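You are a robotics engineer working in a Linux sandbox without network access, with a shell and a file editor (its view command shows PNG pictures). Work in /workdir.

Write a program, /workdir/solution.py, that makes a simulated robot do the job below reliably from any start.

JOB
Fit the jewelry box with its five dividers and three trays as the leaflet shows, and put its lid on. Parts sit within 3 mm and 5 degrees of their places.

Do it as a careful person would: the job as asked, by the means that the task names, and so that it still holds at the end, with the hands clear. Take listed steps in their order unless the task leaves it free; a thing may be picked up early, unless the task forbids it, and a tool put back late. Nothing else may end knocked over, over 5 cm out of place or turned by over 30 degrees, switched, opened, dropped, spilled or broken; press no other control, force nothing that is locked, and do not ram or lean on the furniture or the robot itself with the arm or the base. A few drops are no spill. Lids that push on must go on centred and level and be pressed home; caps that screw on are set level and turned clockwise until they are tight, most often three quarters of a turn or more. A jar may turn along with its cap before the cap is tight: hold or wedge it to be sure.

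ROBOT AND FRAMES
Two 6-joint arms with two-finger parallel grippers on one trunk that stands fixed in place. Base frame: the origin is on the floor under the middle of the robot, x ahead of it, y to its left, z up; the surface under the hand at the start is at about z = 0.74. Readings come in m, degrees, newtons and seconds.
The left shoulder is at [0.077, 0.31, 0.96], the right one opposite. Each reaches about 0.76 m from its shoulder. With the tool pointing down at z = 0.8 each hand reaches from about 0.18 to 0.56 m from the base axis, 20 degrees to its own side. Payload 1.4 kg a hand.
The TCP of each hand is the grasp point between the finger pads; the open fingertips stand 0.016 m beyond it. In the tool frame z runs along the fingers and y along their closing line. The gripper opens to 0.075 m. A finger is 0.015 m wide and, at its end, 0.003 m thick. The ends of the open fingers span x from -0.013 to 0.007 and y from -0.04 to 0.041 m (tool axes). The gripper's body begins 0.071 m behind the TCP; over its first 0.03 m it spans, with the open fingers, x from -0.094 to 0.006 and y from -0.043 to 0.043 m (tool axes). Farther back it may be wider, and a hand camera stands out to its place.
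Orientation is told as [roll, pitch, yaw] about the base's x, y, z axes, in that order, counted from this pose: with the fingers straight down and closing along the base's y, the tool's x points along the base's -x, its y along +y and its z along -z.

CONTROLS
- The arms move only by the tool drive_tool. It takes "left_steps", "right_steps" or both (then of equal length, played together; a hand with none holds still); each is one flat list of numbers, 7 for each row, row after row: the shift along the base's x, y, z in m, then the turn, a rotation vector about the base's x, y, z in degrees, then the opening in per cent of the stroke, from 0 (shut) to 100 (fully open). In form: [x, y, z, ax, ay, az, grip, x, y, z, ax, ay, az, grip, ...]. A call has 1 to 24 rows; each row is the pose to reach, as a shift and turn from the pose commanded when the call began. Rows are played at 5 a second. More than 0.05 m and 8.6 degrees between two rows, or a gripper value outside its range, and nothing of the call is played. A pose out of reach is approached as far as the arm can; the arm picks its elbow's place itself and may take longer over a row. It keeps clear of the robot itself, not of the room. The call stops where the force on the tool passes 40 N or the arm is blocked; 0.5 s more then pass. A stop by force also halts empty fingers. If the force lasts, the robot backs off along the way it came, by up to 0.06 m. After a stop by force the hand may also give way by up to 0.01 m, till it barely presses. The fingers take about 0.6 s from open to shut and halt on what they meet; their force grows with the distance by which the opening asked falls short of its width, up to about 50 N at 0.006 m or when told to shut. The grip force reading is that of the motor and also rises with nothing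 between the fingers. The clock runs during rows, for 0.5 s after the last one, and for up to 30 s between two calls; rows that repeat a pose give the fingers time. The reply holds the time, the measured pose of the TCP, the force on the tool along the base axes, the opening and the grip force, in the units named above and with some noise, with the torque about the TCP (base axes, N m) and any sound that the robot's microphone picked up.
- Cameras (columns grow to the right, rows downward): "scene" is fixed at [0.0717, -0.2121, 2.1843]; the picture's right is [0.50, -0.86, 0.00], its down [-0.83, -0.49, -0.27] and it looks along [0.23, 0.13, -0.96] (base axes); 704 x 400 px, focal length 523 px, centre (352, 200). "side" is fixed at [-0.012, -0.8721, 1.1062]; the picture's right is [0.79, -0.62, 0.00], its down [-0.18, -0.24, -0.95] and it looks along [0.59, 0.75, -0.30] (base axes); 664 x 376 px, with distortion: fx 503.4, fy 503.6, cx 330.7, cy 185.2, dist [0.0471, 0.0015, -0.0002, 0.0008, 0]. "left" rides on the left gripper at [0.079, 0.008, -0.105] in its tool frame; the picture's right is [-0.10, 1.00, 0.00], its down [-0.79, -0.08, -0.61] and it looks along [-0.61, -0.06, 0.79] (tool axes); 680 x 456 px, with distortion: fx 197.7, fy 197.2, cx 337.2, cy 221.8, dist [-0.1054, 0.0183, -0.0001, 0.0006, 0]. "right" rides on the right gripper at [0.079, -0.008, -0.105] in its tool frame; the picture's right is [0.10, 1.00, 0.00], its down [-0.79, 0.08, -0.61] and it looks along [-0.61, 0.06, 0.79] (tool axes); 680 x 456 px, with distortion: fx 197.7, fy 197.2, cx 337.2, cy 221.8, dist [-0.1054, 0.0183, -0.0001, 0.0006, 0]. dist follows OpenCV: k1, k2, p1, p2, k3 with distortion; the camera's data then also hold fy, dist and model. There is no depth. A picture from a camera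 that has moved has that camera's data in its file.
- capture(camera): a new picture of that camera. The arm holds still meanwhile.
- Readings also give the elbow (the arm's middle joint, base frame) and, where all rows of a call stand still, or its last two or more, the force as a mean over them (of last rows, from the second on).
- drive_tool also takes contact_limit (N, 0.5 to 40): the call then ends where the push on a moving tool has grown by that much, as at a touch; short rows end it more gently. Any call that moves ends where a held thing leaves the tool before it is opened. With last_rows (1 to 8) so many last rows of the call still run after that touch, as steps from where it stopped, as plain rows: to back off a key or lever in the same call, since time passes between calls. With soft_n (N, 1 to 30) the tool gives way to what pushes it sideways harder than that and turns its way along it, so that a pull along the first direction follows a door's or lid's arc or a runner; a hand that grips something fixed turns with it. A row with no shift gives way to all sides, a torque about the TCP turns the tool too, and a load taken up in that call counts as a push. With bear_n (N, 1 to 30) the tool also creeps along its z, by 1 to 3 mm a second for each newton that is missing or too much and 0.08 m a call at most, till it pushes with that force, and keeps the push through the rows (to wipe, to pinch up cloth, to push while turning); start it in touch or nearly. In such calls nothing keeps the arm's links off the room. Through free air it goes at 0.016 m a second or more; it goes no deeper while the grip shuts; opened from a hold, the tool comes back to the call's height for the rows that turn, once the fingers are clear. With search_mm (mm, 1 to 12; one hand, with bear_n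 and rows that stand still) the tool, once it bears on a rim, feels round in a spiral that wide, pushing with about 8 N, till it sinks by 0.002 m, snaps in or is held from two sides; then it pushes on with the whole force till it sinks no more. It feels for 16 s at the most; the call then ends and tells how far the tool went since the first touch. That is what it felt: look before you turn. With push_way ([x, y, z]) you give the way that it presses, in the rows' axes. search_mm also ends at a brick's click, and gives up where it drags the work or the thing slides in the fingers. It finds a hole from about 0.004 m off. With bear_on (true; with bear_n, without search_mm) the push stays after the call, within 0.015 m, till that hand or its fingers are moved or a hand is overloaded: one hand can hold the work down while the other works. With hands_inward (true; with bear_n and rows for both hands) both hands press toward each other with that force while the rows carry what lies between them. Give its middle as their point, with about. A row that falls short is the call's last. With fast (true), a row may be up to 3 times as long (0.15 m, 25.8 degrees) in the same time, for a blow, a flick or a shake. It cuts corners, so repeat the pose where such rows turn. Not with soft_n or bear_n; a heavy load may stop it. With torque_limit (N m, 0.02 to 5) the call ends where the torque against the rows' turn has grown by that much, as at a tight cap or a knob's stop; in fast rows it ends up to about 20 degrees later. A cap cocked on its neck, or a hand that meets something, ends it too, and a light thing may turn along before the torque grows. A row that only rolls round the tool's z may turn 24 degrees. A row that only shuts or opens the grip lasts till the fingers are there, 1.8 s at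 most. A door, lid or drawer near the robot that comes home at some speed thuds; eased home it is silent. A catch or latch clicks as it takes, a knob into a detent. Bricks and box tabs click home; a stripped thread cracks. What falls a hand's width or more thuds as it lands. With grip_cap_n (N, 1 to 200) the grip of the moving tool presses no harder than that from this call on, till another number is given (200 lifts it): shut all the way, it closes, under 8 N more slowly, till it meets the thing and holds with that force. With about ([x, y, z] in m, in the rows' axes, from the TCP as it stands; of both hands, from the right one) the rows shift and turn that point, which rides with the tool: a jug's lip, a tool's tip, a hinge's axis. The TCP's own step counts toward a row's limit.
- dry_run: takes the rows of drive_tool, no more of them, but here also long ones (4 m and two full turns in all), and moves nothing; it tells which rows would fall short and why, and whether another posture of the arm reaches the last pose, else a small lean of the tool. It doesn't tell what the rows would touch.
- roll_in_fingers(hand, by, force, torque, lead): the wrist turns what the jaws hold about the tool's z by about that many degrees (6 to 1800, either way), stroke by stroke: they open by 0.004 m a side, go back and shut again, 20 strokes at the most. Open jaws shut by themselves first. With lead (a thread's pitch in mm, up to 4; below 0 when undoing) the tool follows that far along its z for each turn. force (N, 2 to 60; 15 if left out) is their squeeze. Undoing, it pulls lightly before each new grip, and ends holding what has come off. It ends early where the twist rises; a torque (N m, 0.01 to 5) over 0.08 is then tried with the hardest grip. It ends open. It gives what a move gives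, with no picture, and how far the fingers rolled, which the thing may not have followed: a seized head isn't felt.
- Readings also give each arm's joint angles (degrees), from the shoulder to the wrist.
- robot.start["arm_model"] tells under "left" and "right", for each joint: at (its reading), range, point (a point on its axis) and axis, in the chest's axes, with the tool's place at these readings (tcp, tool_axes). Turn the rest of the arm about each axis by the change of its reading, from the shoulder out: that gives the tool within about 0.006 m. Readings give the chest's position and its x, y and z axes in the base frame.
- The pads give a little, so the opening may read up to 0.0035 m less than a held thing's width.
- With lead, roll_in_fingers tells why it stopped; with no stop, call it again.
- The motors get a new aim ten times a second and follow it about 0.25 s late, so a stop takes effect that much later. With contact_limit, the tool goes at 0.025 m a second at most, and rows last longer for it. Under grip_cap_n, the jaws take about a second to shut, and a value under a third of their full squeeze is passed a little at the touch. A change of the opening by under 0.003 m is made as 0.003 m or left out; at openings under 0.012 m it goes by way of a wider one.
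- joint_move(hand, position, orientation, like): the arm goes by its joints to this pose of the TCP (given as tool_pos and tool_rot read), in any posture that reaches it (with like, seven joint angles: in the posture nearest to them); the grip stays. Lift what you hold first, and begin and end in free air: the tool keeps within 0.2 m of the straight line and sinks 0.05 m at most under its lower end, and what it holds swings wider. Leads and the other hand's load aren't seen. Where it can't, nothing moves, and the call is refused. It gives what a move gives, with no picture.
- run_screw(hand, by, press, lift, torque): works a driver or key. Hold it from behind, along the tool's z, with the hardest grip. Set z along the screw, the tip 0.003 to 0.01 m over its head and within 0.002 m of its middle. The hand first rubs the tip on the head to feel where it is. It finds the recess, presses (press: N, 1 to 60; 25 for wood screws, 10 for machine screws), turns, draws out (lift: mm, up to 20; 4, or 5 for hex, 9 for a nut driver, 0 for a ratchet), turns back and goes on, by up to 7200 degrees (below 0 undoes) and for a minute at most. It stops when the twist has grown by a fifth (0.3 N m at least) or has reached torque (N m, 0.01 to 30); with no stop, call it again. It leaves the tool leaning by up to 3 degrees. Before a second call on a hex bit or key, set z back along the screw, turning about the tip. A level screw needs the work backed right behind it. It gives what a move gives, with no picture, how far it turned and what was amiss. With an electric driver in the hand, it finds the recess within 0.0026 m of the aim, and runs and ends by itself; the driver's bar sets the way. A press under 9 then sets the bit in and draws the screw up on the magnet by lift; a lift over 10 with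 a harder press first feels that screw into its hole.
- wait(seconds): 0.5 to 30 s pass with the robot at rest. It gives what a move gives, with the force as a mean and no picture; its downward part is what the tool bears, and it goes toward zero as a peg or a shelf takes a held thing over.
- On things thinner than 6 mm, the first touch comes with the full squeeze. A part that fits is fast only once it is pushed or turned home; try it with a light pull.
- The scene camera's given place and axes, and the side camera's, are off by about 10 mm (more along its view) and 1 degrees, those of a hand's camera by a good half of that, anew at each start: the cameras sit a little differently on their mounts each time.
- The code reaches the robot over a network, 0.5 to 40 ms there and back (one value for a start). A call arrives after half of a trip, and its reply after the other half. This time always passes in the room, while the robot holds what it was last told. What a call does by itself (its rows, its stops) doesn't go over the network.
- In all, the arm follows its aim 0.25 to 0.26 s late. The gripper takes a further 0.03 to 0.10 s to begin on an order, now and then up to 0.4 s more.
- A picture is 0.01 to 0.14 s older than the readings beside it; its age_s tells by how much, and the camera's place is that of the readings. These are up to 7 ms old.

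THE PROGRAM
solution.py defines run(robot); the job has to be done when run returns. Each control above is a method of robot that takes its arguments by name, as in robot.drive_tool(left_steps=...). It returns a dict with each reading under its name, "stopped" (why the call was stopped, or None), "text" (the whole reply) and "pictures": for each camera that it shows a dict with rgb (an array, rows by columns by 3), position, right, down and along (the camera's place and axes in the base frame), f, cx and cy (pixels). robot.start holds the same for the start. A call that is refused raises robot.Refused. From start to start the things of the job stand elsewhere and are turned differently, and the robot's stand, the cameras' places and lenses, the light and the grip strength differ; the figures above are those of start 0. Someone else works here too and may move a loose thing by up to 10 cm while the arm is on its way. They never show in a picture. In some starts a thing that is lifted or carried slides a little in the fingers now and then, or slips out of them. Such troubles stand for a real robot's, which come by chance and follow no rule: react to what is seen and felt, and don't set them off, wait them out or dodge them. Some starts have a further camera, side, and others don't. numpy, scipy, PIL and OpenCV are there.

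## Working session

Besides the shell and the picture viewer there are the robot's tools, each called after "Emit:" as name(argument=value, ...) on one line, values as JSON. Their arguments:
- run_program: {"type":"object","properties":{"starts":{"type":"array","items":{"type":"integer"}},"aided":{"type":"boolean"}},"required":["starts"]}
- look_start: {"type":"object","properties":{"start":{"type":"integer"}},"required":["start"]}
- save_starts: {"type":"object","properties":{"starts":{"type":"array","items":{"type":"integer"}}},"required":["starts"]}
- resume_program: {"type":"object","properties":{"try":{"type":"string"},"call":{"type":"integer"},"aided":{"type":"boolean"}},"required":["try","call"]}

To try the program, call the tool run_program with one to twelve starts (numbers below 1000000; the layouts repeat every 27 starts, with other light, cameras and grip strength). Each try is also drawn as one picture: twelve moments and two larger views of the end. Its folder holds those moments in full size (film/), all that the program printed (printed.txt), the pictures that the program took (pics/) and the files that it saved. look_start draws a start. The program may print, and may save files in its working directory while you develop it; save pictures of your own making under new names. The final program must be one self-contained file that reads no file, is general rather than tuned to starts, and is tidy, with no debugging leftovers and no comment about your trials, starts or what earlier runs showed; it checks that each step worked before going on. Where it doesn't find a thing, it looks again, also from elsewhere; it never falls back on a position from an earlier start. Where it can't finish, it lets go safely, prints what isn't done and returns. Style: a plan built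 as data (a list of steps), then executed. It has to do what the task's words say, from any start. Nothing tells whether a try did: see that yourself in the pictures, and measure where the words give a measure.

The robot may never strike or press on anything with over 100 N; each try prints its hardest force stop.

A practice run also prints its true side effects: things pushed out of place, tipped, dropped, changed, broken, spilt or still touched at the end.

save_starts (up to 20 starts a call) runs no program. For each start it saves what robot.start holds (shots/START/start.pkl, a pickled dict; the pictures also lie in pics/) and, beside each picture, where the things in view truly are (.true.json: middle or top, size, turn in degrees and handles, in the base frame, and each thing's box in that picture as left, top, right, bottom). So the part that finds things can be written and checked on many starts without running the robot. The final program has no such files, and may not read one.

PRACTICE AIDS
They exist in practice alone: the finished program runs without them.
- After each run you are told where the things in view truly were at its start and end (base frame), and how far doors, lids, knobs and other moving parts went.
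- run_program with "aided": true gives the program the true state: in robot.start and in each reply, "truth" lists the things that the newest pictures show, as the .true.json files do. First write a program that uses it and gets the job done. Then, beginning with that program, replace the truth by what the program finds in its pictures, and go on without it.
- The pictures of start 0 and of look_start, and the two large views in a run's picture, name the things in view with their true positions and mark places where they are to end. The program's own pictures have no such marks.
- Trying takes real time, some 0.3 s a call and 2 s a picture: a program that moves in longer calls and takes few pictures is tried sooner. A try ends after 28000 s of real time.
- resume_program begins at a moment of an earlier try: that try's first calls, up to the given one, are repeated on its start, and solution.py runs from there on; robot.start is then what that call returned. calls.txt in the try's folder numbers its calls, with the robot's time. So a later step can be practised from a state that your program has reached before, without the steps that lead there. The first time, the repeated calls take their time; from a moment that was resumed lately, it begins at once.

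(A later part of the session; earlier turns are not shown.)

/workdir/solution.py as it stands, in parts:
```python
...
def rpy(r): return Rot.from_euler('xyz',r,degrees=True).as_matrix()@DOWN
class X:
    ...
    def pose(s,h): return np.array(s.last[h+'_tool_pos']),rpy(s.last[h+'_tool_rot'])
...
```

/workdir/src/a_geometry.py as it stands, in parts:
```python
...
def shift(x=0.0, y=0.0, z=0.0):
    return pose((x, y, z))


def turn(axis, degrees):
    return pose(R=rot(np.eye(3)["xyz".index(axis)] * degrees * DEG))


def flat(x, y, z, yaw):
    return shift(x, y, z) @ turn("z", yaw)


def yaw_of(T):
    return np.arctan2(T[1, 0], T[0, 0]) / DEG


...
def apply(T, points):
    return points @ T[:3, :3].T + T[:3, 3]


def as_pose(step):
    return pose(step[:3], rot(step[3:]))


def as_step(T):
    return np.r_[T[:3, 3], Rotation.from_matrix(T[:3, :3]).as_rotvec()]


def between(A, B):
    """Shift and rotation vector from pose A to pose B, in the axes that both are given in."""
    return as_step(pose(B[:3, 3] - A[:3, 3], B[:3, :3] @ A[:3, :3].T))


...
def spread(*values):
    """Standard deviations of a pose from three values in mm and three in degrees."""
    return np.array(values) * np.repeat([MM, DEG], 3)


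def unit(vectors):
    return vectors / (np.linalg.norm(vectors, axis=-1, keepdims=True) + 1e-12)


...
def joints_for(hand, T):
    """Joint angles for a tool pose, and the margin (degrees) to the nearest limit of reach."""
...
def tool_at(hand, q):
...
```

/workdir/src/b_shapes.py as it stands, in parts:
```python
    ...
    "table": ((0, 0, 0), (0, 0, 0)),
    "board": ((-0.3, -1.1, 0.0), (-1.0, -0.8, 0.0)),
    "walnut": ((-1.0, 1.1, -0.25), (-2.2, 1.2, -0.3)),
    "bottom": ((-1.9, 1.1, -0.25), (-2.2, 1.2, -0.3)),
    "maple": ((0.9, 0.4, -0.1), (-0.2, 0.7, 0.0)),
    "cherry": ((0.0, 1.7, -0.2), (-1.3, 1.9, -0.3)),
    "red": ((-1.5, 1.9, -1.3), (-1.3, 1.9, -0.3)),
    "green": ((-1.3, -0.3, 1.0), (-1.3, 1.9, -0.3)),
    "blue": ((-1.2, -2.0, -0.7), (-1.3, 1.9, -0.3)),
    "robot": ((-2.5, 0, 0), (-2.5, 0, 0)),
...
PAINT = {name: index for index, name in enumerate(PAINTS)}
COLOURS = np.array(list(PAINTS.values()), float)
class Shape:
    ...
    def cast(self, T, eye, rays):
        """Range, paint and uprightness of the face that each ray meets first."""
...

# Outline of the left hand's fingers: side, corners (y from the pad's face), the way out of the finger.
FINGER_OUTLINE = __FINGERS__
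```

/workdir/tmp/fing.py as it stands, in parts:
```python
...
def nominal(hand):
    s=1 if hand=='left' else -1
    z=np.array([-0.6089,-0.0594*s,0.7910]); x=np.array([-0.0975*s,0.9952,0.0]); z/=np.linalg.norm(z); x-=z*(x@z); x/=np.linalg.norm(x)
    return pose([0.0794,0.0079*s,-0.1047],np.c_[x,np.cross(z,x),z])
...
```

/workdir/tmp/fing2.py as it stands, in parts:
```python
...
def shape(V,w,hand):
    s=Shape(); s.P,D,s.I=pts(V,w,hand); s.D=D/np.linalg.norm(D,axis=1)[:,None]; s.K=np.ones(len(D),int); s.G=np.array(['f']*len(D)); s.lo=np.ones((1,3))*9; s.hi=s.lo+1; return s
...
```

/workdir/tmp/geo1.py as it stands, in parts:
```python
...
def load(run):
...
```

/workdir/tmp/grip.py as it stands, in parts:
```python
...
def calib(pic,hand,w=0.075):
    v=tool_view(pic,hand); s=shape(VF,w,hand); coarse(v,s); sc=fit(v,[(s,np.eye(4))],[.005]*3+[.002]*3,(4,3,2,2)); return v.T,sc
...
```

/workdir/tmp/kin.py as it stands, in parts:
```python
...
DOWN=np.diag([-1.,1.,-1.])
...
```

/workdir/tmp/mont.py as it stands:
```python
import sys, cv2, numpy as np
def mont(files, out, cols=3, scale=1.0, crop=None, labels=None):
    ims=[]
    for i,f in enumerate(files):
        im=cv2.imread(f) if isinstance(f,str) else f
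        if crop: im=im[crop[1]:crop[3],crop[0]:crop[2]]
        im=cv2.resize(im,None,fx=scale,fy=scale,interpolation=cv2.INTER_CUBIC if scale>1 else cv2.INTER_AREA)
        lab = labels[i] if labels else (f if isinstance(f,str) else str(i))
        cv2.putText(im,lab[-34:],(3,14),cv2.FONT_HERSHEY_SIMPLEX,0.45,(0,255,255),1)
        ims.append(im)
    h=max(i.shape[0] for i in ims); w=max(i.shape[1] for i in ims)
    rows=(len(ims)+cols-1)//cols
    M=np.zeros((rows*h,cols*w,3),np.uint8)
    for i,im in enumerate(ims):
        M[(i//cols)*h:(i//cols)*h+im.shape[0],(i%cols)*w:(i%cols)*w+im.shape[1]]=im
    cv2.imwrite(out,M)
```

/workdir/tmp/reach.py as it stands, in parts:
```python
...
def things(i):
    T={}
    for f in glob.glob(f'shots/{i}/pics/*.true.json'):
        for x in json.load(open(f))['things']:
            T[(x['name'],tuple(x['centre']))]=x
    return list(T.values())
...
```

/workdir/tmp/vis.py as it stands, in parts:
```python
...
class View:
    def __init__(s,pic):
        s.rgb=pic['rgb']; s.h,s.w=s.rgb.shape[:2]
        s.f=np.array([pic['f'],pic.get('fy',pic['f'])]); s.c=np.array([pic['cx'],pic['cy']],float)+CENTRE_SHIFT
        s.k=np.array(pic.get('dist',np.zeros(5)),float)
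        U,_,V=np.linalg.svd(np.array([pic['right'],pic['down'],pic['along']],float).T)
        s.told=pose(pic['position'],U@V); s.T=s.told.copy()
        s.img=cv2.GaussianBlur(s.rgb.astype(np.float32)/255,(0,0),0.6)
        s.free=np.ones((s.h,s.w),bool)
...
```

```bash
cd /workdir; python - <<'E'
s=open('src/b_shapes.py').read()
s=s.replace('''# Outline of the left hand's fingers: side, corners (y from the pad's face), the way out of the finger.
FINGER_OUTLINE = __FINGERS__
''','''# A finger's outline as its camera sees it: corners (y from the pad's face) and the way out of the finger.
FINGER_OUTLINE = (
    ([(5.3, 2.2, 15.9), (5.6, 3.3, 11.3), (5.8, 7.5, -13), (6, 15.8, -33), (5.8, 24.3, -53)], (0, 1, 0)),
    ([(0, 0.2, 14.4), (-6.2, 0.2, 13.7), (-18, 0.2, 0.3), (-32, 1.1, -15.6), (-43, 1.5, -30)], (-1, 0, 1)),
    ([(4.5, 0.2, 15.8), (4.5, 1.2, 15.6)], (0.3, 0, 1)),
)
''')
open('src/b_shapes.py','w').write(s)
E
cat > src/c_vision.py <<'E'
# ---------------------------------------------------------------- what is known

class Frame:
    """A pose, given in that of a parent frame or in the base frame."""

    def __init__(self, local=np.eye(4), parent=None):
        self.local, self.parent = local, parent

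    @property
    def T(self):
        return self.parent.T @ self.local if self.parent else self.local

    def chain(self):
        return [self] + (self.parent.chain() if self.parent else [])


class Belief:
    """The joint uncertainty of frames, each about its own axes."""

    def __init__(self):
        self.slots, self.P = {}, np.zeros((0, 0))

    def reset(self, frame, sigma):
        if frame not in self.slots:
            self.slots[frame] = slice(len(self.P), len(self.P) + 6)
            self.P = np.pad(self.P, (0, 6))
        self.P[self.slots[frame]] = self.P[:, self.slots[frame]] = 0
        self.loosen(frame, sigma)

    def put(self, frame, T, parent, sigma):
        frame.local, frame.parent = inv(parent.T) @ T if parent else T, parent
        self.reset(frame, sigma)

    def loosen(self, frame, sigma):
        self.P[self.slots[frame], self.slots[frame]] += np.diag(sigma ** 2)

    def lever(self, frame, seen_from):
        """How the errors of all frames move one frame as seen from another."""
        A = np.zeros((6, len(self.P)))
        for sign, chain in ((1, frame.chain()), (-1, seen_from.chain())):
            for link in filter(self.slots.get, chain):
                X = inv(frame.T) @ link.T
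                R = X[:3, :3]
                A[:, self.slots[link]] += sign * np.block([[R, np.cross(X[:3, 3], R.T).T], [0 * R, R]])
        return A

    def doubt(self, frame, seen_from):
        A = self.lever(frame, seen_from)
        return A @ self.P @ A.T + np.diag(spread(0.2, 0.2, 0.2, 0.15, 0.15, 0.15) ** 2)

    def learn(self, frame, seen_from, seen, information):
        """Take in the best estimate of one frame's pose in another, and the information behind it."""
        A, S = self.lever(frame, seen_from), self.doubt(frame, seen_from)
        own, before = A @ self.P @ A.T + 1e-12 * np.eye(6), inv(seen_from.T) @ frame.T
        goal = before @ as_pose(own @ np.linalg.solve(S, as_step(inv(before) @ seen)))
        for _ in range(3):
            rest = as_step(inv(frame.T) @ seen_from.T @ goal)
            change = self.P @ A.T @ np.linalg.solve(own, rest)
            for link, slot in self.slots.items():
                link.local = link.local @ as_pose(change[slot])
        self.P -= self.P @ A.T @ np.linalg.solve(information @ S + np.eye(6), information) @ A @ self.P
        self.P = (self.P + self.P.T) / 2


# ---------------------------------------------------------------- pictures

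FEATURES = np.array([[1 / 3, 1 / 3, 1 / 3], [1, 0, -1], [-0.5, 1, -0.5]], np.float32)
FEATURE_WEIGHTS = np.array([1, 1.3, 1.3], np.float32)
DARK = 0.004


def sample(image, pixels, mode=cv2.INTER_LINEAR):
    pixels = np.ascontiguousarray(pixels, np.float32)
    return cv2.remap(image, pixels, None, mode, borderMode=cv2.BORDER_REPLICATE)


class View:
    """A picture with its lens, the frame of its camera and the pixels that no gripper covers."""

    def __init__(self, picture, camera):
        self.camera, self.height, self.width = camera, *picture["rgb"].shape[:2]
        self.focal = np.array([picture["f"], picture.get("fy", picture["f"])])
        self.centre = np.array([picture["cx"], picture["cy"]]) - 0.5
        self.dist = picture.get("dist", np.zeros(5))
        self.light = cv2.GaussianBlur((picture["rgb"].astype(np.float32) / 255) ** 2.2, (0, 0), 0.6)
        self.features = np.log(self.light + DARK) @ FEATURES.T
        self.free = np.zeros((self.height, self.width), np.uint8)
        self.free[4:-4, 4:-4] = 1
        smooth = cv2.GaussianBlur(self.features * FEATURE_WEIGHTS, (0, 0), 1.0)
        slopes = np.dstack([cv2.Sobel(smooth, cv2.CV_32F, *d) / 8 for d in ((1, 0), (0, 1))])
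        self.slopes = slopes / (np.linalg.norm(slopes, axis=2, keepdims=True) + 0.08)

    def pixels(self, points):
        """Where points of the camera's frame show."""
        depth = np.maximum(points[..., 2], 1e-3)
        x, y = points[..., 0] / depth, points[..., 1] / depth
        k1, k2, p1, p2, k3 = self.dist
        r = np.minimum(x * x + y * y, 9)
        gain = 1 + r * (k1 + r * (k2 + r * k3))
        bent = [x * gain + 2 * p1 * x * y + p2 * (r + 2 * x * x), y * gain + p1 * (r + 2 * y * y) + 2 * p2 * x * y]
        return np.stack(bent, -1) * self.focal + self.centre

    def shows(self, pixels):
        column, row = np.moveaxis(np.clip(np.rint(pixels), 0, [self.width - 1, self.height - 1]).astype(int), -1, 0)
        return self.free[row, column] > 0

    def cover(self, shape, M):
        """Mark the pixels behind a shape whose pose in the camera's frame is M."""
        mask = np.zeros_like(self.free)
        for lo, hi in zip(shape.lo, shape.hi):
            points = apply(M, np.array(list(itertools.product(*np.linspace(lo, hi, 4).T))))
            pixels = self.pixels(points[points[:, 2] > 0.01])
            if len(pixels) > 2:
                cv2.fillConvexPoly(mask, cv2.convexHull(np.rint(pixels).astype(np.int32)), 1)
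        self.free[cv2.dilate(mask, np.ones((5, 5))) > 0] = 0

    def motion(self, M, points):
        """The pixels of a body's points, and how they move with the six freedoms of its pose M."""
        pixels = self.pixels(apply(M, points))
        slide = np.stack([self.pixels(apply(M, points + 1e-5 * axis)) - pixels for axis in np.eye(3)], -1) / 1e-5
        return pixels, np.concatenate([slide, np.cross(points[:, None], slide)], -1)


@dataclass
class Edges:
    """Edge samples of a body, with the step of colour that is expected along each one's way across."""
    points: np.ndarray
    along: np.ndarray
    across: np.ndarray
    contrast: np.ndarray

    def pick(self, which):
        return Edges(self.points[which], self.along[which], self.across[which], self.contrast[which])

    def project(self, view, M):
        pixels, motion = view.motion(M, self.points)
        along, across = (np.einsum("nij,nj->ni", motion[..., :3], way) for way in (self.along, self.across))
        normals = unit(along[:, ::-1] * [-1, 1])
        return pixels, normals * np.sign((normals * across).sum(1))[:, None], motion


def visible_edges(view, shape, T, bodies):
    """The edges of a shape that stand clear in a view of the bodies, a list of (shape, pose)."""
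    eye, points = view.camera.T[:3, 3], apply(T, shape.points)
    sight = unit(points - eye)
    keep = view.shows(view.pixels(apply(inv(view.camera.T), points))) & (sight @ view.camera.T[:3, 2] > 0.35)
    keep &= abs((sight * (shape.along @ T[:3, :3].T)).sum(1)) < 0.96
    keep = np.flatnonzero(keep)
    sight, distance = sight[keep], np.linalg.norm(points[keep] - eye, axis=1)
    across = unit(np.cross(sight, shape.along[keep] @ T[:3, :3].T))
    rays = (sight + np.multiply.outer([-2.2, -0.02, 0.02, 2.2], across) / view.focal[0]).reshape(-1, 3)
    reach = np.where(rays[:, 2] < -1e-3, (TABLE - 1e-3 - eye[2]) / np.minimum(rays[:, 2], -1e-3), np.inf)
    paint, upright = np.zeros((2, len(rays)), int)
    for body, pose_of_body in bodies:
        hit = body.cast(pose_of_body, eye, rays)
        nearer = hit[0] < reach
        reach[nearer], paint[nearer], upright[nearer] = (part[nearer] for part in hit)
    reach, paint, colour = reach.reshape(4, -1), paint.reshape(4, -1), COLOURS[paint, upright].reshape(4, -1, 3)
    contrast = (colour[2] - colour[1]) * FEATURE_WEIGHTS
    clear = (abs(reach[1:3].min(0) - distance) < 1.5 * MM) & (paint != PAINT["robot"]).all(0)
    clear &= np.linalg.norm(contrast, axis=1) > 0.5
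    clear &= np.linalg.norm(colour[[0, 3]] - colour[[1, 2]], axis=2).max(0) < 0.5
    return Edges(shape.points[keep], shape.along[keep], across @ T[:3, :3], unit(contrast)).pick(clear)


def guesses(view, edges, M, doubt, count=4):
    """A few unlike poses around M at which the picture's slopes agree with the edges."""
    random = np.random.default_rng(0)
    edges = edges.pick(random.permutation(len(edges.points))[:130])
    pixels, normals, motion = edges.project(view, M)
    pattern = (normals[:, :, None] * edges.contrast[:, None]).reshape(-1, 6).astype(np.float32)
    root = np.linalg.cholesky(doubt)
    motion = motion.reshape(-1, 6) @ root
    sizes, ways = np.linalg.svd(motion / len(pixels) ** 0.5, full_matrices=False)[1:]
    slopes = (view.slopes * view.free[..., None]).reshape(-1, 6)
    trials = random.normal(0, 1.3, (int(np.clip(60 * np.prod(np.maximum(sizes / 1.3, 1)), 200, 12000)), 6))
    for blur in (2.5, 1.5, 0.8, 0):
        spots = np.rint(pixels + (trials @ ways @ motion.T).reshape(len(trials), -1, 2)).astype(int)
        index = spots[..., 1].clip(0, view.height - 1) * view.width + spots[..., 0].clip(0, view.width - 1)
        scores = np.einsum("tnc,nc->t", slopes[index], pattern) / len(pixels) - 0.004 * (trials ** 2).sum(1)
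        best, trials = [], trials[np.argsort(-scores)]
        while len(trials) and len(best) < (24 if blur else count):
            best.append(trials[0])
            trials = trials[np.linalg.norm((trials - trials[0]) * sizes, axis=1) > 2.5]
        noise = random.normal(0, 1, (60, len(best), 6)) * np.minimum(0.6 * blur / (sizes + 1e-9), 0.7)
        trials = np.concatenate([best, (best + noise).reshape(-1, 6)])
    return [M @ as_pose(root @ ways.T @ trial) for trial in best]


def edge_offsets(view, edges, pixels, normals, reach):
    """For each sample the distance along its normal to the likeliest edge, and a weight for it."""
    steps = np.arange(-reach - 1, reach + 1.1, 0.5)
    line = pixels[:, None] + steps[:, None] * normals[:, None]
    aside = (normals[:, ::-1] * [-0.8, 0.8])[:, None]
    light = sum(sample(view.light, line + k * aside, cv2.INTER_CUBIC) for k in (-1, 0, 1)).clip(0) / 3 + DARK
    mix = ((edges.contrast * FEATURE_WEIGHTS) @ FEATURES)[:, None]
    strength = ((np.log(light[:, 2:]) - np.log(light[:, :-2])) * mix).sum(2)[:, 1:-1]
    slope = ((light[:, 2:] - light[:, :-2]) / light.mean(1, keepdims=True) * mix).sum(2)
    before, here, after, steps = slope[:, :-2], slope[:, 1:-1], slope[:, 2:], steps[2:-2]
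    peaks = (here >= before) & (here > after) & (strength > 0.06)
    score = peaks * np.sqrt(abs(strength)) * np.exp(-0.5 * (steps / (0.6 * reach)) ** 2)
    at = np.arange(len(pixels)), score.argmax(1)
    bend = np.minimum(before[at] - 2 * here[at] + after[at], -1e-9)
    offsets = steps[at[1]] + np.clip(0.25 * (before[at] - after[at]) / bend, -0.5, 0.5)
    return offsets, peaks[at] * np.minimum(strength[at] / 0.25, 1) * view.shows(pixels)


def adjust(M, expected, doubt, rows, misses, weights):
    """One step of least squares on a pose; gives the pose and the information in the measurements."""
    information, prior = rows.T @ (rows * weights[:, None]), np.linalg.inv(doubt)
    pull = rows.T @ (weights * misses) - prior @ as_step(inv(expected) @ M)
    return M @ as_pose(np.linalg.solve(information + prior, pull)), information


@dataclass
class Fit:
    M: np.ndarray
    information: np.ndarray
    agreement: float
    surprise: float


def refine(view, edges, M, expected, doubt):
    for reach in (3.5, 3, 2.5, 2, 2, 1.5, 1.5):
        pixels, normals, motion = edges.project(view, M)
        offsets, weights = edge_offsets(view, edges, pixels, normals, reach)
        rows = np.einsum("ni,nij->nj", normals, motion)
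        weights = weights / (1 + (offsets / (0.33 * reach)) ** 2) / max(1, len(offsets) / 100)
        M, information = adjust(M, expected, doubt, rows, offsets, weights)
    away = as_step(inv(expected) @ M)
    agreement = ((weights > 0) & (abs(offsets) < 0.8)).sum() / max(view.shows(pixels).sum(), 0.7 * len(pixels))
    return Fit(M, information, agreement, away @ np.linalg.solve(doubt, away))


def fit_edges(view, edges, expected, doubt):
    fits = [refine(view, edges, M, expected, doubt) for M in guesses(view, edges, expected, doubt)]
    return max(fits, key=lambda fit: fit.agreement - 0.004 * fit.surprise)


def finger_edges(width):
    points, along, across = [], [], []
    for (corners, outward), side in itertools.product(FINGER_OUTLINE, (-1, 1)):
        corners = (np.array(corners) * MM + [0, width / 2, 0]) * [1, side, 1]
        for a, b in zip(corners, corners[1:]):
            count = max(1, int(np.linalg.norm(b - a) / (2.5 * MM)))
            points += [a + (b - a) * (k + 0.5) / count for k in range(count)]
            along += [unit(b - a)] * count
            across += [np.multiply(outward, [1, side, 1])] * count
    return Edges(*map(np.array, (points, along, across, [(1.0, 0, 0)] * len(points))))


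def camera_pose(picture):
    axes = np.array([picture["right"], picture["down"], picture["along"]], float).T
    return pose(picture["position"], Rotation.from_matrix(axes).as_matrix())


def camera_mount(picture, tool, width):
    """The pose of a hand's camera in its tool frame, corrected by where the open fingers show."""
    told = inv(tool) @ camera_pose(picture)
    swing = np.eye(6)
    swing[:3, 3:] = np.cross(told[:3, 3], np.eye(3)).T
    doubt = swing @ np.diag(spread(5, 5, 5, 0.2, 0.2, 0.2) ** 2) @ swing.T
    fit = fit_edges(View(picture, None), finger_edges(width), inv(told), doubt)
    return inv(fit.M), fit.agreement


E
cat > build.py <<'E'
import sys,glob
def text(): return ''.join(open(f).read() for f in sorted(glob.glob('/workdir/src/[a-y]_*.py'))).rstrip()+'\n'
if __name__=='__main__':
    t=text(); open('/workdir/tmp/main.py','w').write(t)
    if len(sys.argv)>1:
        if sys.argv[1]=='dev': t+='\n'+open('/workdir/src/z_dev.py').read()
        for f in sys.argv[2:]: t+='\n'+open(f).read()
        open('/workdir/solution.py','w').write(t)
    print(len(t.splitlines()),'lines')
E
python build.py; cat > tmp/t_mount.py <<'E'
import sys,pickle,time; sys.path.insert(0,'tmp')
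from main import *
import grip,kin
np.set_printoptions(precision=2,suppress=True,linewidth=170)
D=[];t=0
for i in range(27):
    s=pickle.load(open(f'shots/{i}/start.pkl','rb'))
    for h in SIDE:
        tool=pose(s[h+'_tool_pos'],kin.rpy(s[h+'_tool_rot'])); t0=time.time()
        C,a=camera_mount(s['pictures'][h],tool,s[h+'_gripper_width']); t+=time.time()-t0
        C0,_=grip.calib(s['pictures'][h],h); d=between(C0,C)/spread(1,1,1,1,1,1); D.append(np.r_[d,a,between(grip.nominal(h),inv(tool)@camera_pose(s['pictures'][h]))/spread(1,1,1,1,1,1)])
        q=joints_for(h,tool)[0]; assert abs(tool_at(h,q)-tool).max()<1e-9
        if i<2: print(q,s[h+'_joint angles'])
D=np.array(D); print(D.mean(0),D.std(0),abs(D).max(0),D[:,6].min(),t/54,sep='\n')
E
python tmp/t_mount.py
```

```text
512 lines
[-30.84   5.47  93.58  81.28  90.43 -30.34] [-30.8, 5.5, 0.0, 93.6, 81.3, 90.4, -30.3]
[27.06  9.71 83.81 86.03 89.55 26.66] [27.1, 9.7, 0.0, 83.9, 86.0, 89.6, 26.7]
[-43.13   5.14  87.77  87.05  90.5  -42.63] [-43.1, 5.2, 0.0, 87.7, 87.1, 90.5, -42.6]
[-23.9    5.26 100.99  74.32  90.46 -23.19] [-23.9, 5.2, 0.0, 101.0, 74.3, 90.5, -23.2]
[ 0.27 -0.02 -0.91 -0.   -0.06 -0.01  0.91 -0.07 -0.03 -0.17 -0.   -0.02 -0.01]
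[0.13 0.16 0.37 0.09 0.06 0.07 0.06 0.51 0.54 0.31 0.06 0.06 0.06]
[0.59 0.33 1.82 0.22 0.2  0.17 0.98 1.07 1.02 0.71 0.14 0.15 0.13]
0.7352941176470589
0.07995484934912787
```

```bash
cd /workdir; cat > src/d_spot.py <<'E'
# ---------------------------------------------------------------- finding things from afar

CELL = 2.5 * MM
WORKSPACE = np.array([[0.17, -0.74], [0.86, 0.74]])

# How surfaces look from above against the table: least and greatest lightness, warmth and greenness.
LOOKS = {
    "dark wood": ((-4, 0.35, -0.7), (-0.7, 2.2, 0.1)),
    "pale wood": ((0.25, -0.1, -0.4), (2, 1.0, 0.25)),
    "red wood": ((-1.5, 0.6, -1.2), (0.6, 2.6, 0.5)),
    "red": ((-3, 1.0, -2.5), (-0.5, 3.5, -0.65)),
    "green": ((-3, -1.2, 0.45), (-0.3, 0.8, 2.5)),
    "blue": ((-3, -3.5, -1.6), (-0.4, -0.8, -0.3)),
    "board": ((-1.3, -1.8, -0.2), (0.3, -0.5, 0.35)),
}


def patch(length, width, x=0, y=0):
    return x, y, length, width


# Pattern of each kind of thing: (look, weight, patch, hole in the patch), and the height at which it is drawn.
PATTERNS = {
    "box": (0.045, [("dark wood", 1, patch(196, 136), None), ("dark wood", -1, patch(250, 190), patch(220, 160))]),
    "lid": (0.020, [("pale wood", 0.7, patch(196, 136), patch(80, 40)), ("dark wood", 0.3, patch(50, 12), None),
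                    ("pale wood", -0.7, patch(230, 170), patch(208, 148)), ("pale wood", -0.3, patch(50, 12), None)]),
    "board": (0.009, [("board", 1, patch(280, 320), patch(230, 270)), ("board", -1, patch(320, 360), patch(284, 324))]),
    **{colour: (0.014, [(colour, 0.4, patch(44, 44, 0, 28), None), (colour, 0.4, patch(44, 44, 0, -28), None),
                        ("red wood", 0.2, patch(60, 118), patch(50, 108)),
                        (colour, -0.8, patch(84, 142), patch(62, 120))])
       for colour in ("red", "green", "blue")},
    **{kind: (0.034, [("pale wood", 1, patch(length, 6), None),
                      ("pale wood", -0.7, patch(length, 44), patch(length, 24)),
                      ("pale wood", -0.6, patch(length + 56, 8), patch(length + 8, 8))])
       for kind, length in (("long", 182), ("short", 122))},
}


def plan_view(view, height, region=WORKSPACE):
    """The picture's features laid onto a level plane, and where the picture shows that plane."""
    x, y = np.meshgrid(*(np.arange(a, b, CELL) for a, b in region.T), indexing="ij")
    points = apply(inv(view.camera.T), np.dstack([x, y, np.full_like(x, TABLE + height)]))
    pixels = view.pixels(points)
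    return sample(view.features, pixels), view.shows(pixels) & (unit(points)[..., 2] > 0.35)


def table_colour(view):
    features, shown = plan_view(view, 0, np.array([[0.2, -0.55], [0.7, 0.55]]))
    return np.median(features[shown], axis=0)


def likeness(features, look):
    low, high = np.array(LOOKS[look], np.float32)
    return (np.minimum(features - low, high - features) / np.float32([0.5, 0.4, 0.25]) + 0.5).clip(0, 1).prod(-1)


def stencil(area, hole, yaw, half):
    x, y = np.mgrid[-half:half + 1, -half:half + 1] * CELL / MM
    cos, sin = np.cos(yaw * DEG), np.sin(yaw * DEG)
    u, v = x * cos + y * sin, y * cos - x * sin

    def inside(cx, cy, length, width):
        return (np.minimum(length / 2 - abs(u - cx), width / 2 - abs(v - cy)) * MM / CELL + 0.5).clip(0, 1)
    mask = inside(*area) * (1 - inside(*hole) if hole else 1)
    return (mask / mask.sum()).astype(np.float32)


def spot(view, white, pattern, region=WORKSPACE, count=1):
    """The best matches of a pattern in a view: (score, level pose at the pattern's height)."""
    height, parts = pattern
    features, shown = plan_view(view, height, region)
    maps = {look: likeness(features - white, look) * shown.astype(np.float32) for look, *_ in parts}
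    half = int(max(np.hypot(area[2], area[3]) for _, _, area, _ in parts) / 2 * MM / CELL) + 1
    yaws = np.arange(0, 180, 4.0)
    scores = np.array([sum(cv2.filter2D(maps[look], -1, sum(weight * stencil(area, hole, yaw, half)
                                                            for name, weight, area, hole in parts if name == look),
                                        borderType=cv2.BORDER_CONSTANT) for look in maps) for yaw in yaws])
    found, best = [], scores.max(0)
    for _ in range(count):
        i, j = np.unravel_index(best.argmax(), best.shape)
        k = scores[:, i, j].argmax()
        a, b, c = scores[[k - 1, k, (k + 1) % len(yaws)], i, j]
        yaw = yaws[k] + 2 * (a - c) / min(a - 2 * b + c, -1e-9)
        found.append((b, flat(*(region[0] + np.array([i, j]) * CELL), TABLE + height, yaw)))
        taken = stencil(patch(2 * parts[0][2][2], 2 * max(parts[0][2][3], 24)), None, yaw, 2 * half)
        mark = np.zeros_like(best)
        mark[i, j] = 1
        best[cv2.filter2D(mark, -1, taken / taken.max(), borderType=cv2.BORDER_CONSTANT) > 0.5] = -1
    return found


E
python build.py; cat > tmp/t_spot.py <<'E'
import sys,pickle,time; sys.path.insert(0,'tmp')
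from main import *
from reach import things
from mont import mont
np.set_printoptions(precision=2,suppress=True,linewidth=170)
NAMES={'box':'jewelry box','lid':'jewelry box lid','red':'red-lined tray','green':'green-lined tray','blue':'blue-lined tray','long':'long divider','short':'short divider','board':'board'}
N={'long':2,'short':3,'board':2}; stats={}; t0=time.time()
for i in map(int,sys.argv[1:]) if len(sys.argv)>1 else range(27):
    s=pickle.load(open(f'shots/{i}/start.pkl','rb')); p=s['pictures']['scene']; v=View(p,Frame(camera_pose(p))); w=table_colour(v); T=things(i); out=f'{i:2d} '
    for k,pat in PATTERNS.items():
        F=spot(v,w,pat,count=N.get(k,1)+1); out+=k[:3]+' '
        for sc,X in F:
            c=[x for x in T if x['name'].endswith(NAMES[k])]
            good=any(np.hypot(*(X[:2,3]-x['centre'][:2]))<(0.045 if k!='board' else .07) and abs((yaw_of(X)-x.get('yaw',0)+45)%90-45)<8 for x in c)
            out+=('%2.0f' if good else '(%.0f)')%(sc*100)+' '
            if good and sc>0.3:
                for look,wt,area,hole in pat[1]:
                    if wt>0 and (hole is None or k in('lid','board')):
                        P=np.random.uniform(-.4,.4,(60,2))*area[2:]+area[:2]; stats.setdefault((k,look),[]).append(np.median(sample(v.features,v.pixels(apply(inv(v.camera.T)@X,np.c_[P*MM,0*P[:,0]]))[None])[0]-w,0))
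    print(out)
print(time.time()-t0)
for k,a in stats.items(): print(k,np.percentile(a,[3,50,97],axis=0).T.round(2).tolist())
E
python tmp/t_spot.py
```

```text
603 lines
 0 box (78) (65) lid 66 (48) boa 61 20 (4) red 93 (41) gre 65 39 blu 87 (40) lon 77 (74) (59) sho (89) 87 85 (67) 
 1 box 94 (35) lid 87 (51) boa (68) 41 (4) red 97 (44) gre 85 (43) blu 88 (40) lon 78 77 (59) sho 86 86 85 (66) 
 2 box 90 (53) lid 65 (46) boa 51 29 (3) red 97 (43) gre (20) (20) blu 78 (37) lon 78 76 (59) sho 88 88 87 (65) 
 3 box (70) (51) lid 76 (46) boa 59 34 (6) red 94 (43) gre 78 38 blu 75 (35) lon 80 78 (58) sho 87 87 85 (66) 
 4 box 97 (51) lid 93 (37) boa 54 33 (4) red 90 (44) gre 46 (42) blu 79 (37) lon 67 67 (52) sho 78 72 72 (67) 
 5 box 78 (47) lid 71 (44) boa 54 28 (7) red 93 (42) gre 48 40 blu 77 (36) lon 75 73 (60) sho 85 85 83 (68) 
 6 box 62 (17) lid 73 (41) boa 51 39 (3) red 95 (42) gre 95 (43) blu 90 (41) lon 63 59 (56) sho 84 74 (64) (60) 
 7 box 95 (55) lid 79 (50) boa (48) (26) (6) red 97 43 gre 33 27 blu (34) 34 lon 68 61 (54) sho 75 74 (65) 62 
 8 box 96 (58) lid 97 (52) boa 60 28 (5) red 95 (43) gre 85 (40) blu 80 (37) lon 79 76 (58) sho 87 87 86 (67) 
 9 box (57) 53 lid 57 (49) boa 45 30 (3) red 84 (38) gre 83 (40) blu 85 (40) lon 68 68 (56) sho 84 78 (63) (61) 
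10 box 71 (45) lid 77 (41) boa 47 35 (1) red 89 (39) gre 76 (36) blu 75 38 lon 85 82 60 sho 87 87 86 (70) 
11 box 78 (54) lid 87 (47) boa 59 33 (2) red 97 (42) gre 29 27 blu 79 36 lon 74 74 56 sho 85 85 83 (67) 
12 box 95 (50) lid 85 (48) boa 54 28 (5) red 95 43 gre 91 (41) blu (20) (20) lon 78 77 (67) sho 83 83 69 (66) 
13 box 95 (49) lid 97 (37) boa 65 37 (3) red 97 (44) gre 95 (44) blu 87 (42) lon 67 67 (58) sho 88 86 84 (68) 
14 box 92 (48) lid 84 (37) boa 57 33 (4) red 86 (39) gre 90 (41) blu 89 (42) lon 74 73 (56) sho 86 85 84 (67) 
15 box 80 (45) lid 64 (45) boa (53) 28 (4) red 88 (39) gre (20) (20) blu 86 (40) lon 73 70 (55) sho 83 82 (65) (61) 
16 box 82 (52) lid 97 (43) boa 68 50 (8) red 97 (44) gre 91 (42) blu 86 (42) lon 71 69 (60) sho 88 81 80 (68) 
17 box 80 (42) lid 72 (34) boa 60 26 (5) red 93 (41) gre 58 (44) blu 83 (36) lon 68 67 (58) sho 80 80 69 (66) 
18 box 95 (55) lid 72 (41) boa 61 22 (5) red 69 (42) gre 32 (31) blu 82 (38) lon 83 79 (60) sho 87 85 85 (66) 
19 box 78 (54) lid 93 (37) boa 47 26 (6) red 93 (43) gre (20) (19) blu 72 (34) lon 63 60 (56) sho 86 81 80 (60) 
20 box (60) (47) lid 78 (39) boa 57 32 (4) red 79 (37) gre 79 (36) blu 73 (35) lon 68 67 (54) sho 80 79 78 (65) 
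21 box 94 (43) lid 85 (42) boa 45 40 (6) red 94 (45) gre (20) (20) blu 84 (40) lon 78 77 (58) sho 88 (69) 67 (64) 
22 box 87 (47) lid 44 (42) boa 60 35 (4) red 95 43 gre 86 (41) blu 81 (38) lon 67 64 (54) sho 81 78 74 65 
23 box 90 (55) lid 82 (39) boa 62 32 (2) red 94 (45) gre 92 (41) blu 89 (41) lon 78 75 (60) sho 90 89 86 (65) 
24 box 67 (51) lid 98 (39) boa 34 33 (5) red 92 (43) gre (20) (20) blu 74 (35) lon 74 73 (58) sho 85 84 83 (67) 
25 box 96 (50) lid 88 (46) boa 50 29 (5) red 94 (44) gre 24 (20) blu 83 39 lon 64 63 (56) sho 86 86 84 (61) 
26 box 92 (50) lid 73 (40) boa 65 39 (3) red 95 (42) gre 89 (41) blu 79 (37) lon 70 67 (53) sho 77 72 71 (59) 
118.86948156356812
('lid', 'pale wood') [[0.59, 0.93, 1.17], [0.18, 0.31, 0.46], [-0.08, -0.04, -0.02]]
('lid', 'dark wood') [[-1.82, -1.1, -0.15], [0.68, 1.01, 1.22], [-0.17, -0.14, -0.09]]
('board', 'board') [[-0.68, -0.21, 0.1], [-0.62, -0.52, -0.3], [-0.03, 0.01, 0.03]]
('red', 'red') [[-1.88, -1.47, -0.4], [0.11, 2.01, 2.09], [-1.25, -1.2, 0.0]]
('green', 'green') [[-1.84, -1.33, -0.22], [-0.48, -0.34, 0.02], [-0.08, 0.81, 0.86]]
('blue', 'blue') [[-1.49, -1.18, -0.31], [-1.93, -1.87, 0.02], [-0.52, -0.47, -0.07]]
('long', 'pale wood') [[0.55, 0.85, 1.03], [0.08, 0.28, 0.49], [-0.09, -0.04, -0.02]]
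('short', 'pale wood') [[0.66, 0.95, 1.2], [0.09, 0.25, 0.38], [-0.09, -0.04, -0.0]]
('box', 'dark wood') [[-2.33, -1.83, -1.21], [0.82, 1.13, 1.27], [-0.22, -0.2, -0.16]]
```

```bash
cd /workdir; python - <<'E'
s=open('src/d_spot.py').read()
a=s.index('LOOKS = {'); b=s.index('def patch')
s=s[:a]+'''LOOKS = {
    "dark wood": ((-4, 0.4, -0.6), (-0.4, 1.9, 0.05)),
    "pale wood": ((0.38, -0.15, -0.35), (2.2, 0.9, 0.2)),
    "red wood": ((-1.5, 0.6, -1.2), (0.8, 2.6, 0.5)),
    "red": ((-3, 1.0, -2.5), (-0.4, 3.5, -0.65)),
    "green": ((-3, -1.0, 0.4), (-0.3, 0.6, 2.5)),
    "blue": ((-3, -3.5, -1.6), (-0.3, -1.05, -0.2)),
    "board": ((-1.5, -1.1, -0.2), (0.6, -0.24, 0.22)),
}


'''+s[b:]
open('src/d_spot.py','w').write(s)
s=open('src/b_shapes.py').read()
s=s.replace('"board": ((-0.3, -1.1, 0.0), (-1.0, -0.8, 0.0))','"board": ((-0.25, -0.55, 0), (-1.0, -0.4, 0))').replace('"maple": ((0.9, 0.4, -0.1), (-0.2, 0.7, 0.0))','"maple": ((0.95, 0.3, -0.05), (-0.2, 0.5, -0.05))').replace('(-1.5, 1.9, -1.3)','(-1.5, 2.0, -1.2)').replace('(-1.3, -0.3, 1.0)','(-1.3, -0.35, 0.8)').replace('(-1.2, -2.0, -0.7)','(-1.2, -1.9, -0.5)')
open('src/b_shapes.py','w').write(s)
E
python build.py; python tmp/t_spot.py 0 4 6 9 10 15 19 22 24 25 | head -11
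cat > tmp/t_reach.py <<'E'
import sys,pickle,time; sys.path.insert(0,'tmp')
from main import *
def G(x,y,z,yaw,pitch): return flat(x*MM,y*MM,z*MM,yaw)@turn('y',-pitch)@DOWN@shift(-4*MM,0,-16*MM)
def ok(h,T,up): return min(joints_for(h,T)[1],joints_for(h,shift(z=up)@T)[1])
def need(h,T,z,yaw,up,m=6):
    for p in range(0,45,5):
        if max(ok(h,T@G(0,0,z,yaw+f,p),up) for f in(0,180))>m: return p
    return 99
for yaw in(-110,-90,-70):
  print('yaw',yaw,' long/short(left) tray/lid(right): least pitch')
  for x in np.arange(.48,.33,-.02):
    out='%.2f '%x
    for y in np.arange(.15,-.07,-.03):
        B=flat(x,y,.74,yaw)
        a=max(need('left',B@shift(0,s*.0205,.008),7.5,0,.075) for s in(-1,1))
        b=max(need('left',B@flat(s*.045,0,.008,90),12.5,0,.075) for s in(-1,1))
        c=max(need('right',B@shift(s*.06,0,.0355),8,0,.05) for s in(-1,1))
        d=need('right',B@shift(0,0,.056),19,0,.03); e=need('right',B@shift(0,0,.056),19,90,.03)
        out+=' | %2d %2d %2d %2d/%2d'%(a,b,c,d,e)
    print(out)
print(np.arange(.15,-.07,-.03).round(2))
E
python tmp/t_reach.py
```

```text
603 lines
 0 box (81) (55) lid 79 (47) boa 83 32 (3) red 93 (41) gre 67 40 blu 84 (39) lon 75 (71) (62) sho (90) 88 86 (68) 
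 4 box 100 (39) lid 98 (36) boa 85 45 (3) red 90 (44) gre 46 (42) blu 73 (35) lon 64 63 (53) sho 80 74 74 (63) 
 6 box 67 (26) lid 80 (40) boa 71 66 (4) red 95 (42) gre 96 (43) blu 90 (42) lon 57 (56) 54 sho 77 68 (67) (65) 
 9 box 62 (43) lid 64 (45) boa 66 57 (5) red 84 (38) gre 85 (40) blu 84 (39) lon 65 62 (53) sho 80 74 (59) (59) 
10 box 87 (35) lid 89 (43) boa 73 52 (1) red 89 (39) gre 78 (37) blu 71 36 lon 84 79 60 sho 88 87 85 (71) 
15 box 85 (46) lid 76 (46) boa (72) 46 (5) red 88 (39) gre (20) (20) blu 83 (39) lon 72 72 (57) sho 86 85 (64) (62) 
19 box 80 (47) lid 93 (34) boa 83 43 (9) red 93 (43) gre (20) (19) blu 72 (34) lon (66) (59) (55) sho 82 76 75 (65) 
22 box 97 (38) lid 50 (45) boa 84 59 (6) red 95 43 gre 86 (41) blu 78 (37) lon 66 65 (56) sho 85 81 75 64 
24 box 69 (43) lid 94 (37) boa 81 45 (3) red 92 (43) gre (20) (20) blu 71 (34) lon 70 67 (64) sho 84 83 83 (65) 
25 box 99 (46) lid 95 (41) boa 83 50 (3) red 94 (44) gre 25 (20) blu 81 39 lon 57 57 (55) sho 84 83 79 (56) 
47.73271441459656
yaw -110  long/short(left) tray/lid(right): least pitch
0.48  |  0  0 99 40/99 |  0  5 99 35/99 |  0  5 40 30/99 |  0 10 35 25/35 | 25 15 30 20/25 | 40 20 25 15/15 | 99 25 25 10/10 | 99 30 20  5/ 5
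0.46  |  0  0 99 35/99 |  0  0 40 30/99 |  0  0 35 25/40 |  0  5 35 20/30 |  0 10 30 15/20 |  0 15 25 10/10 | 35 20 20  5/ 5 | 99 25 15  5/ 0
0.44  |  0  0 99 30/99 |  0  0 40 25/99 |  0  0 35 20/35 |  0  0 30 15/20 |  0  5 25 10/10 |  0 10 20  5/ 5 |  0 15 15  5/ 0 | 35 20 10  0/ 0
0.42  |  0  0 40 30/99 |  0  0 35 25/99 |  0  0 30 20/30 |  0  0 25 15/15 |  0  5 20 10/ 5 |  0  5 15  5/ 0 |  0 15 10  0/ 0 | 25 20  5  0/ 0
0.40  |  0  0 40 25/99 |  0  0 35 20/40 |  0  0 30 15/ 0 |  0  0 25 10/ 0 |  0  0 20  5/ 0 |  0  5 10  0/ 0 |  0 10  5  0/ 0 | 15 15  5  0/ 0
0.38  |  0  0 35 25/99 |  0  0 30 20/30 |  0  0 25 15/ 0 |  0  0 20  5/ 0 |  0  0 15  5/ 0 |  0  0 10  0/ 0 |  0  5  5  0/ 0 | 10 10  0  0/ 0
0.36  |  0  0 35 20/99 |  0  0 25 15/20 |  0  0 20 10/ 0 |  0  0 15  5/ 0 |  0  0 10  0/ 0 |  0  0  5  0/ 0 |  0  5  0  0/ 0 |  5 10  0  0/ 0
0.34  |  0  0 30 20/99 |  0  0 25 15/ 0 |  0  0 20  5/ 0 |  0  0 15  0/ 0 |  0  0 10  0/ 0 |  0  0  5  0/ 0 |  0  0  0  0/ 0 |  0  5  0  0/ 0
yaw -90  long/short(left) tray/lid(right): least pitch
0.48  |  0  0 99 99/99 |  0  5 99 40/40 |  5 10 99 35/35 | 10 15 40 30/25 | 15 15 35 25/20 | 20 25 30 15/15 | 30 30 20 10/10 | 35 35 15  5/ 5
0.46  |  0  0 99 40/99 |  0  0 99 35/35 |  0  5 40 30/30 |  0 10 35 25/20 | 10 15 30 15/15 | 15 20 20 10/10 | 20 25 15  5/ 5 | 30 30 10  0/ 5
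0.44  |  0  0 99 35/40 |  0  0 40 30/35 |  0  0 35 25/25 |  0  5 30 20/20 |  5 10 25 10/10 | 10 15 15  5/ 5 | 15 20 10  0/ 5 | 20 30  5  0/ 0
0.42  |  0  0 99 30/40 |  0  0 40 25/30 |  0  0 30 20/20 |  0  0 25 15/15 |  0  5 20  5/10 |  5 10 15  0/ 5 | 10 15  5  0/ 0 | 15 25  0  0/ 0
0.40  |  0  0 40 30/35 |  0  0 35 25/25 |  0  0 30 15/15 |  0  0 20 10/10 |  0  0 15  5/ 5 |  0  5 10  0/ 0 |  5 10  5  0/ 0 | 15 20  0  0/ 0
0.38  |  0  0 35 25/30 |  0  0 30 20/20 |  0  0 25 15/10 |  0  0 20  5/ 5 |  0  0 10  0/ 0 |  0  0  5  0/ 0 |  0 10  0  0/ 0 | 10 15  0  0/ 0
0.36  |  0  0 35 20/25 |  0  0 25 15/15 |  0  0 20 10/10 |  0  0 15  5/ 0 |  0  0 10  0/ 0 |  0  0  0  0/ 0 |  0  5  0  0/ 0 |  5 10  0  0/ 0
0.34  |  0  0 30 20/25 |  0  0 25 15/10 |  0  0 20  5/ 5 |  0  0 10  0/ 0 |  0  0  5  0/ 0 |  0  0  0  0/ 0 |  0  0  0  0/ 0 |  0  5  0  0/ 0
yaw -70  long/short(left) tray/lid(right): least pitch
0.48  |  0  5 99 99/40 |  0  5 99 99/35 |  5 10 99 99/30 | 10 15 99 99/25 | 15 25 40 35/20 | 20 30 30 20/15 | 20 99  0  0/10 | 25 99  0  0/10
0.46  |  0  0 99 99/35 |  0  0 99 99/30 |  0  5 99 99/25 |  5 10 40 35/20 | 10 15 30 20/15 | 15 25  0  0/10 | 20 35  0  0/10 | 20 99  0  0/ 5
0.44  |  0  0 99 99/35 |  0  0 99 99/30 |  0  0 40 35/20 |  0  5 30 25/15 |  5 10 20  0/10 | 10 20 10  0/10 | 15 30  0  0/ 5 | 20 99  0  0/ 0
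0.42  |  0  0 99 99/30 |  0  0 99 35/25 |  0  0 35 25/20 |  0  0 25 15/15 |  0  5 15  0/10 |  5 15  5  0/ 5 | 10 25  0  0/ 0 | 15 40  0  0/ 0
0.40  |  0  0 99 35/30 |  0  0 35 30/20 |  0  0 30 20/15 |  0  0 20 10/10 |  0  0 10  0/ 5 |  0  5  0  0/ 0 |  5  0  0  0/ 0 | 10 30  0  0/ 0
0.38  |  0  0 40 30/25 |  0  0 30 20/20 |  0  0 25 10/15 |  0  0 15  5/ 5 |  0  0  5  0/ 5 |  0  0  0  0/ 0 |  5  0  0  0/ 0 | 10 25  0  0/ 0
0.36  |  0  0 35 25/20 |  0  0 30 15/15 |  0  0 20  5/10 |  0  0 10  0/ 5 |  0  0  0  0/ 0 |  0  0  0  0/ 0 |  0  0  0  0/ 0 |  5  0  0  0/ 0
0.34  |  0  0 30 20/20 |  0  0 25 15/15 |  0  0 15  5/ 5 |  0  0  5  0/ 0 |  0  0  0  0/ 0 |  0  0  0  0/ 0 |  0  0  0  0/ 0 |  0  0  0  0/ 0
[ 0.15  0.12  0.09  0.06  0.03  0.   -0.03 -0.06]
```

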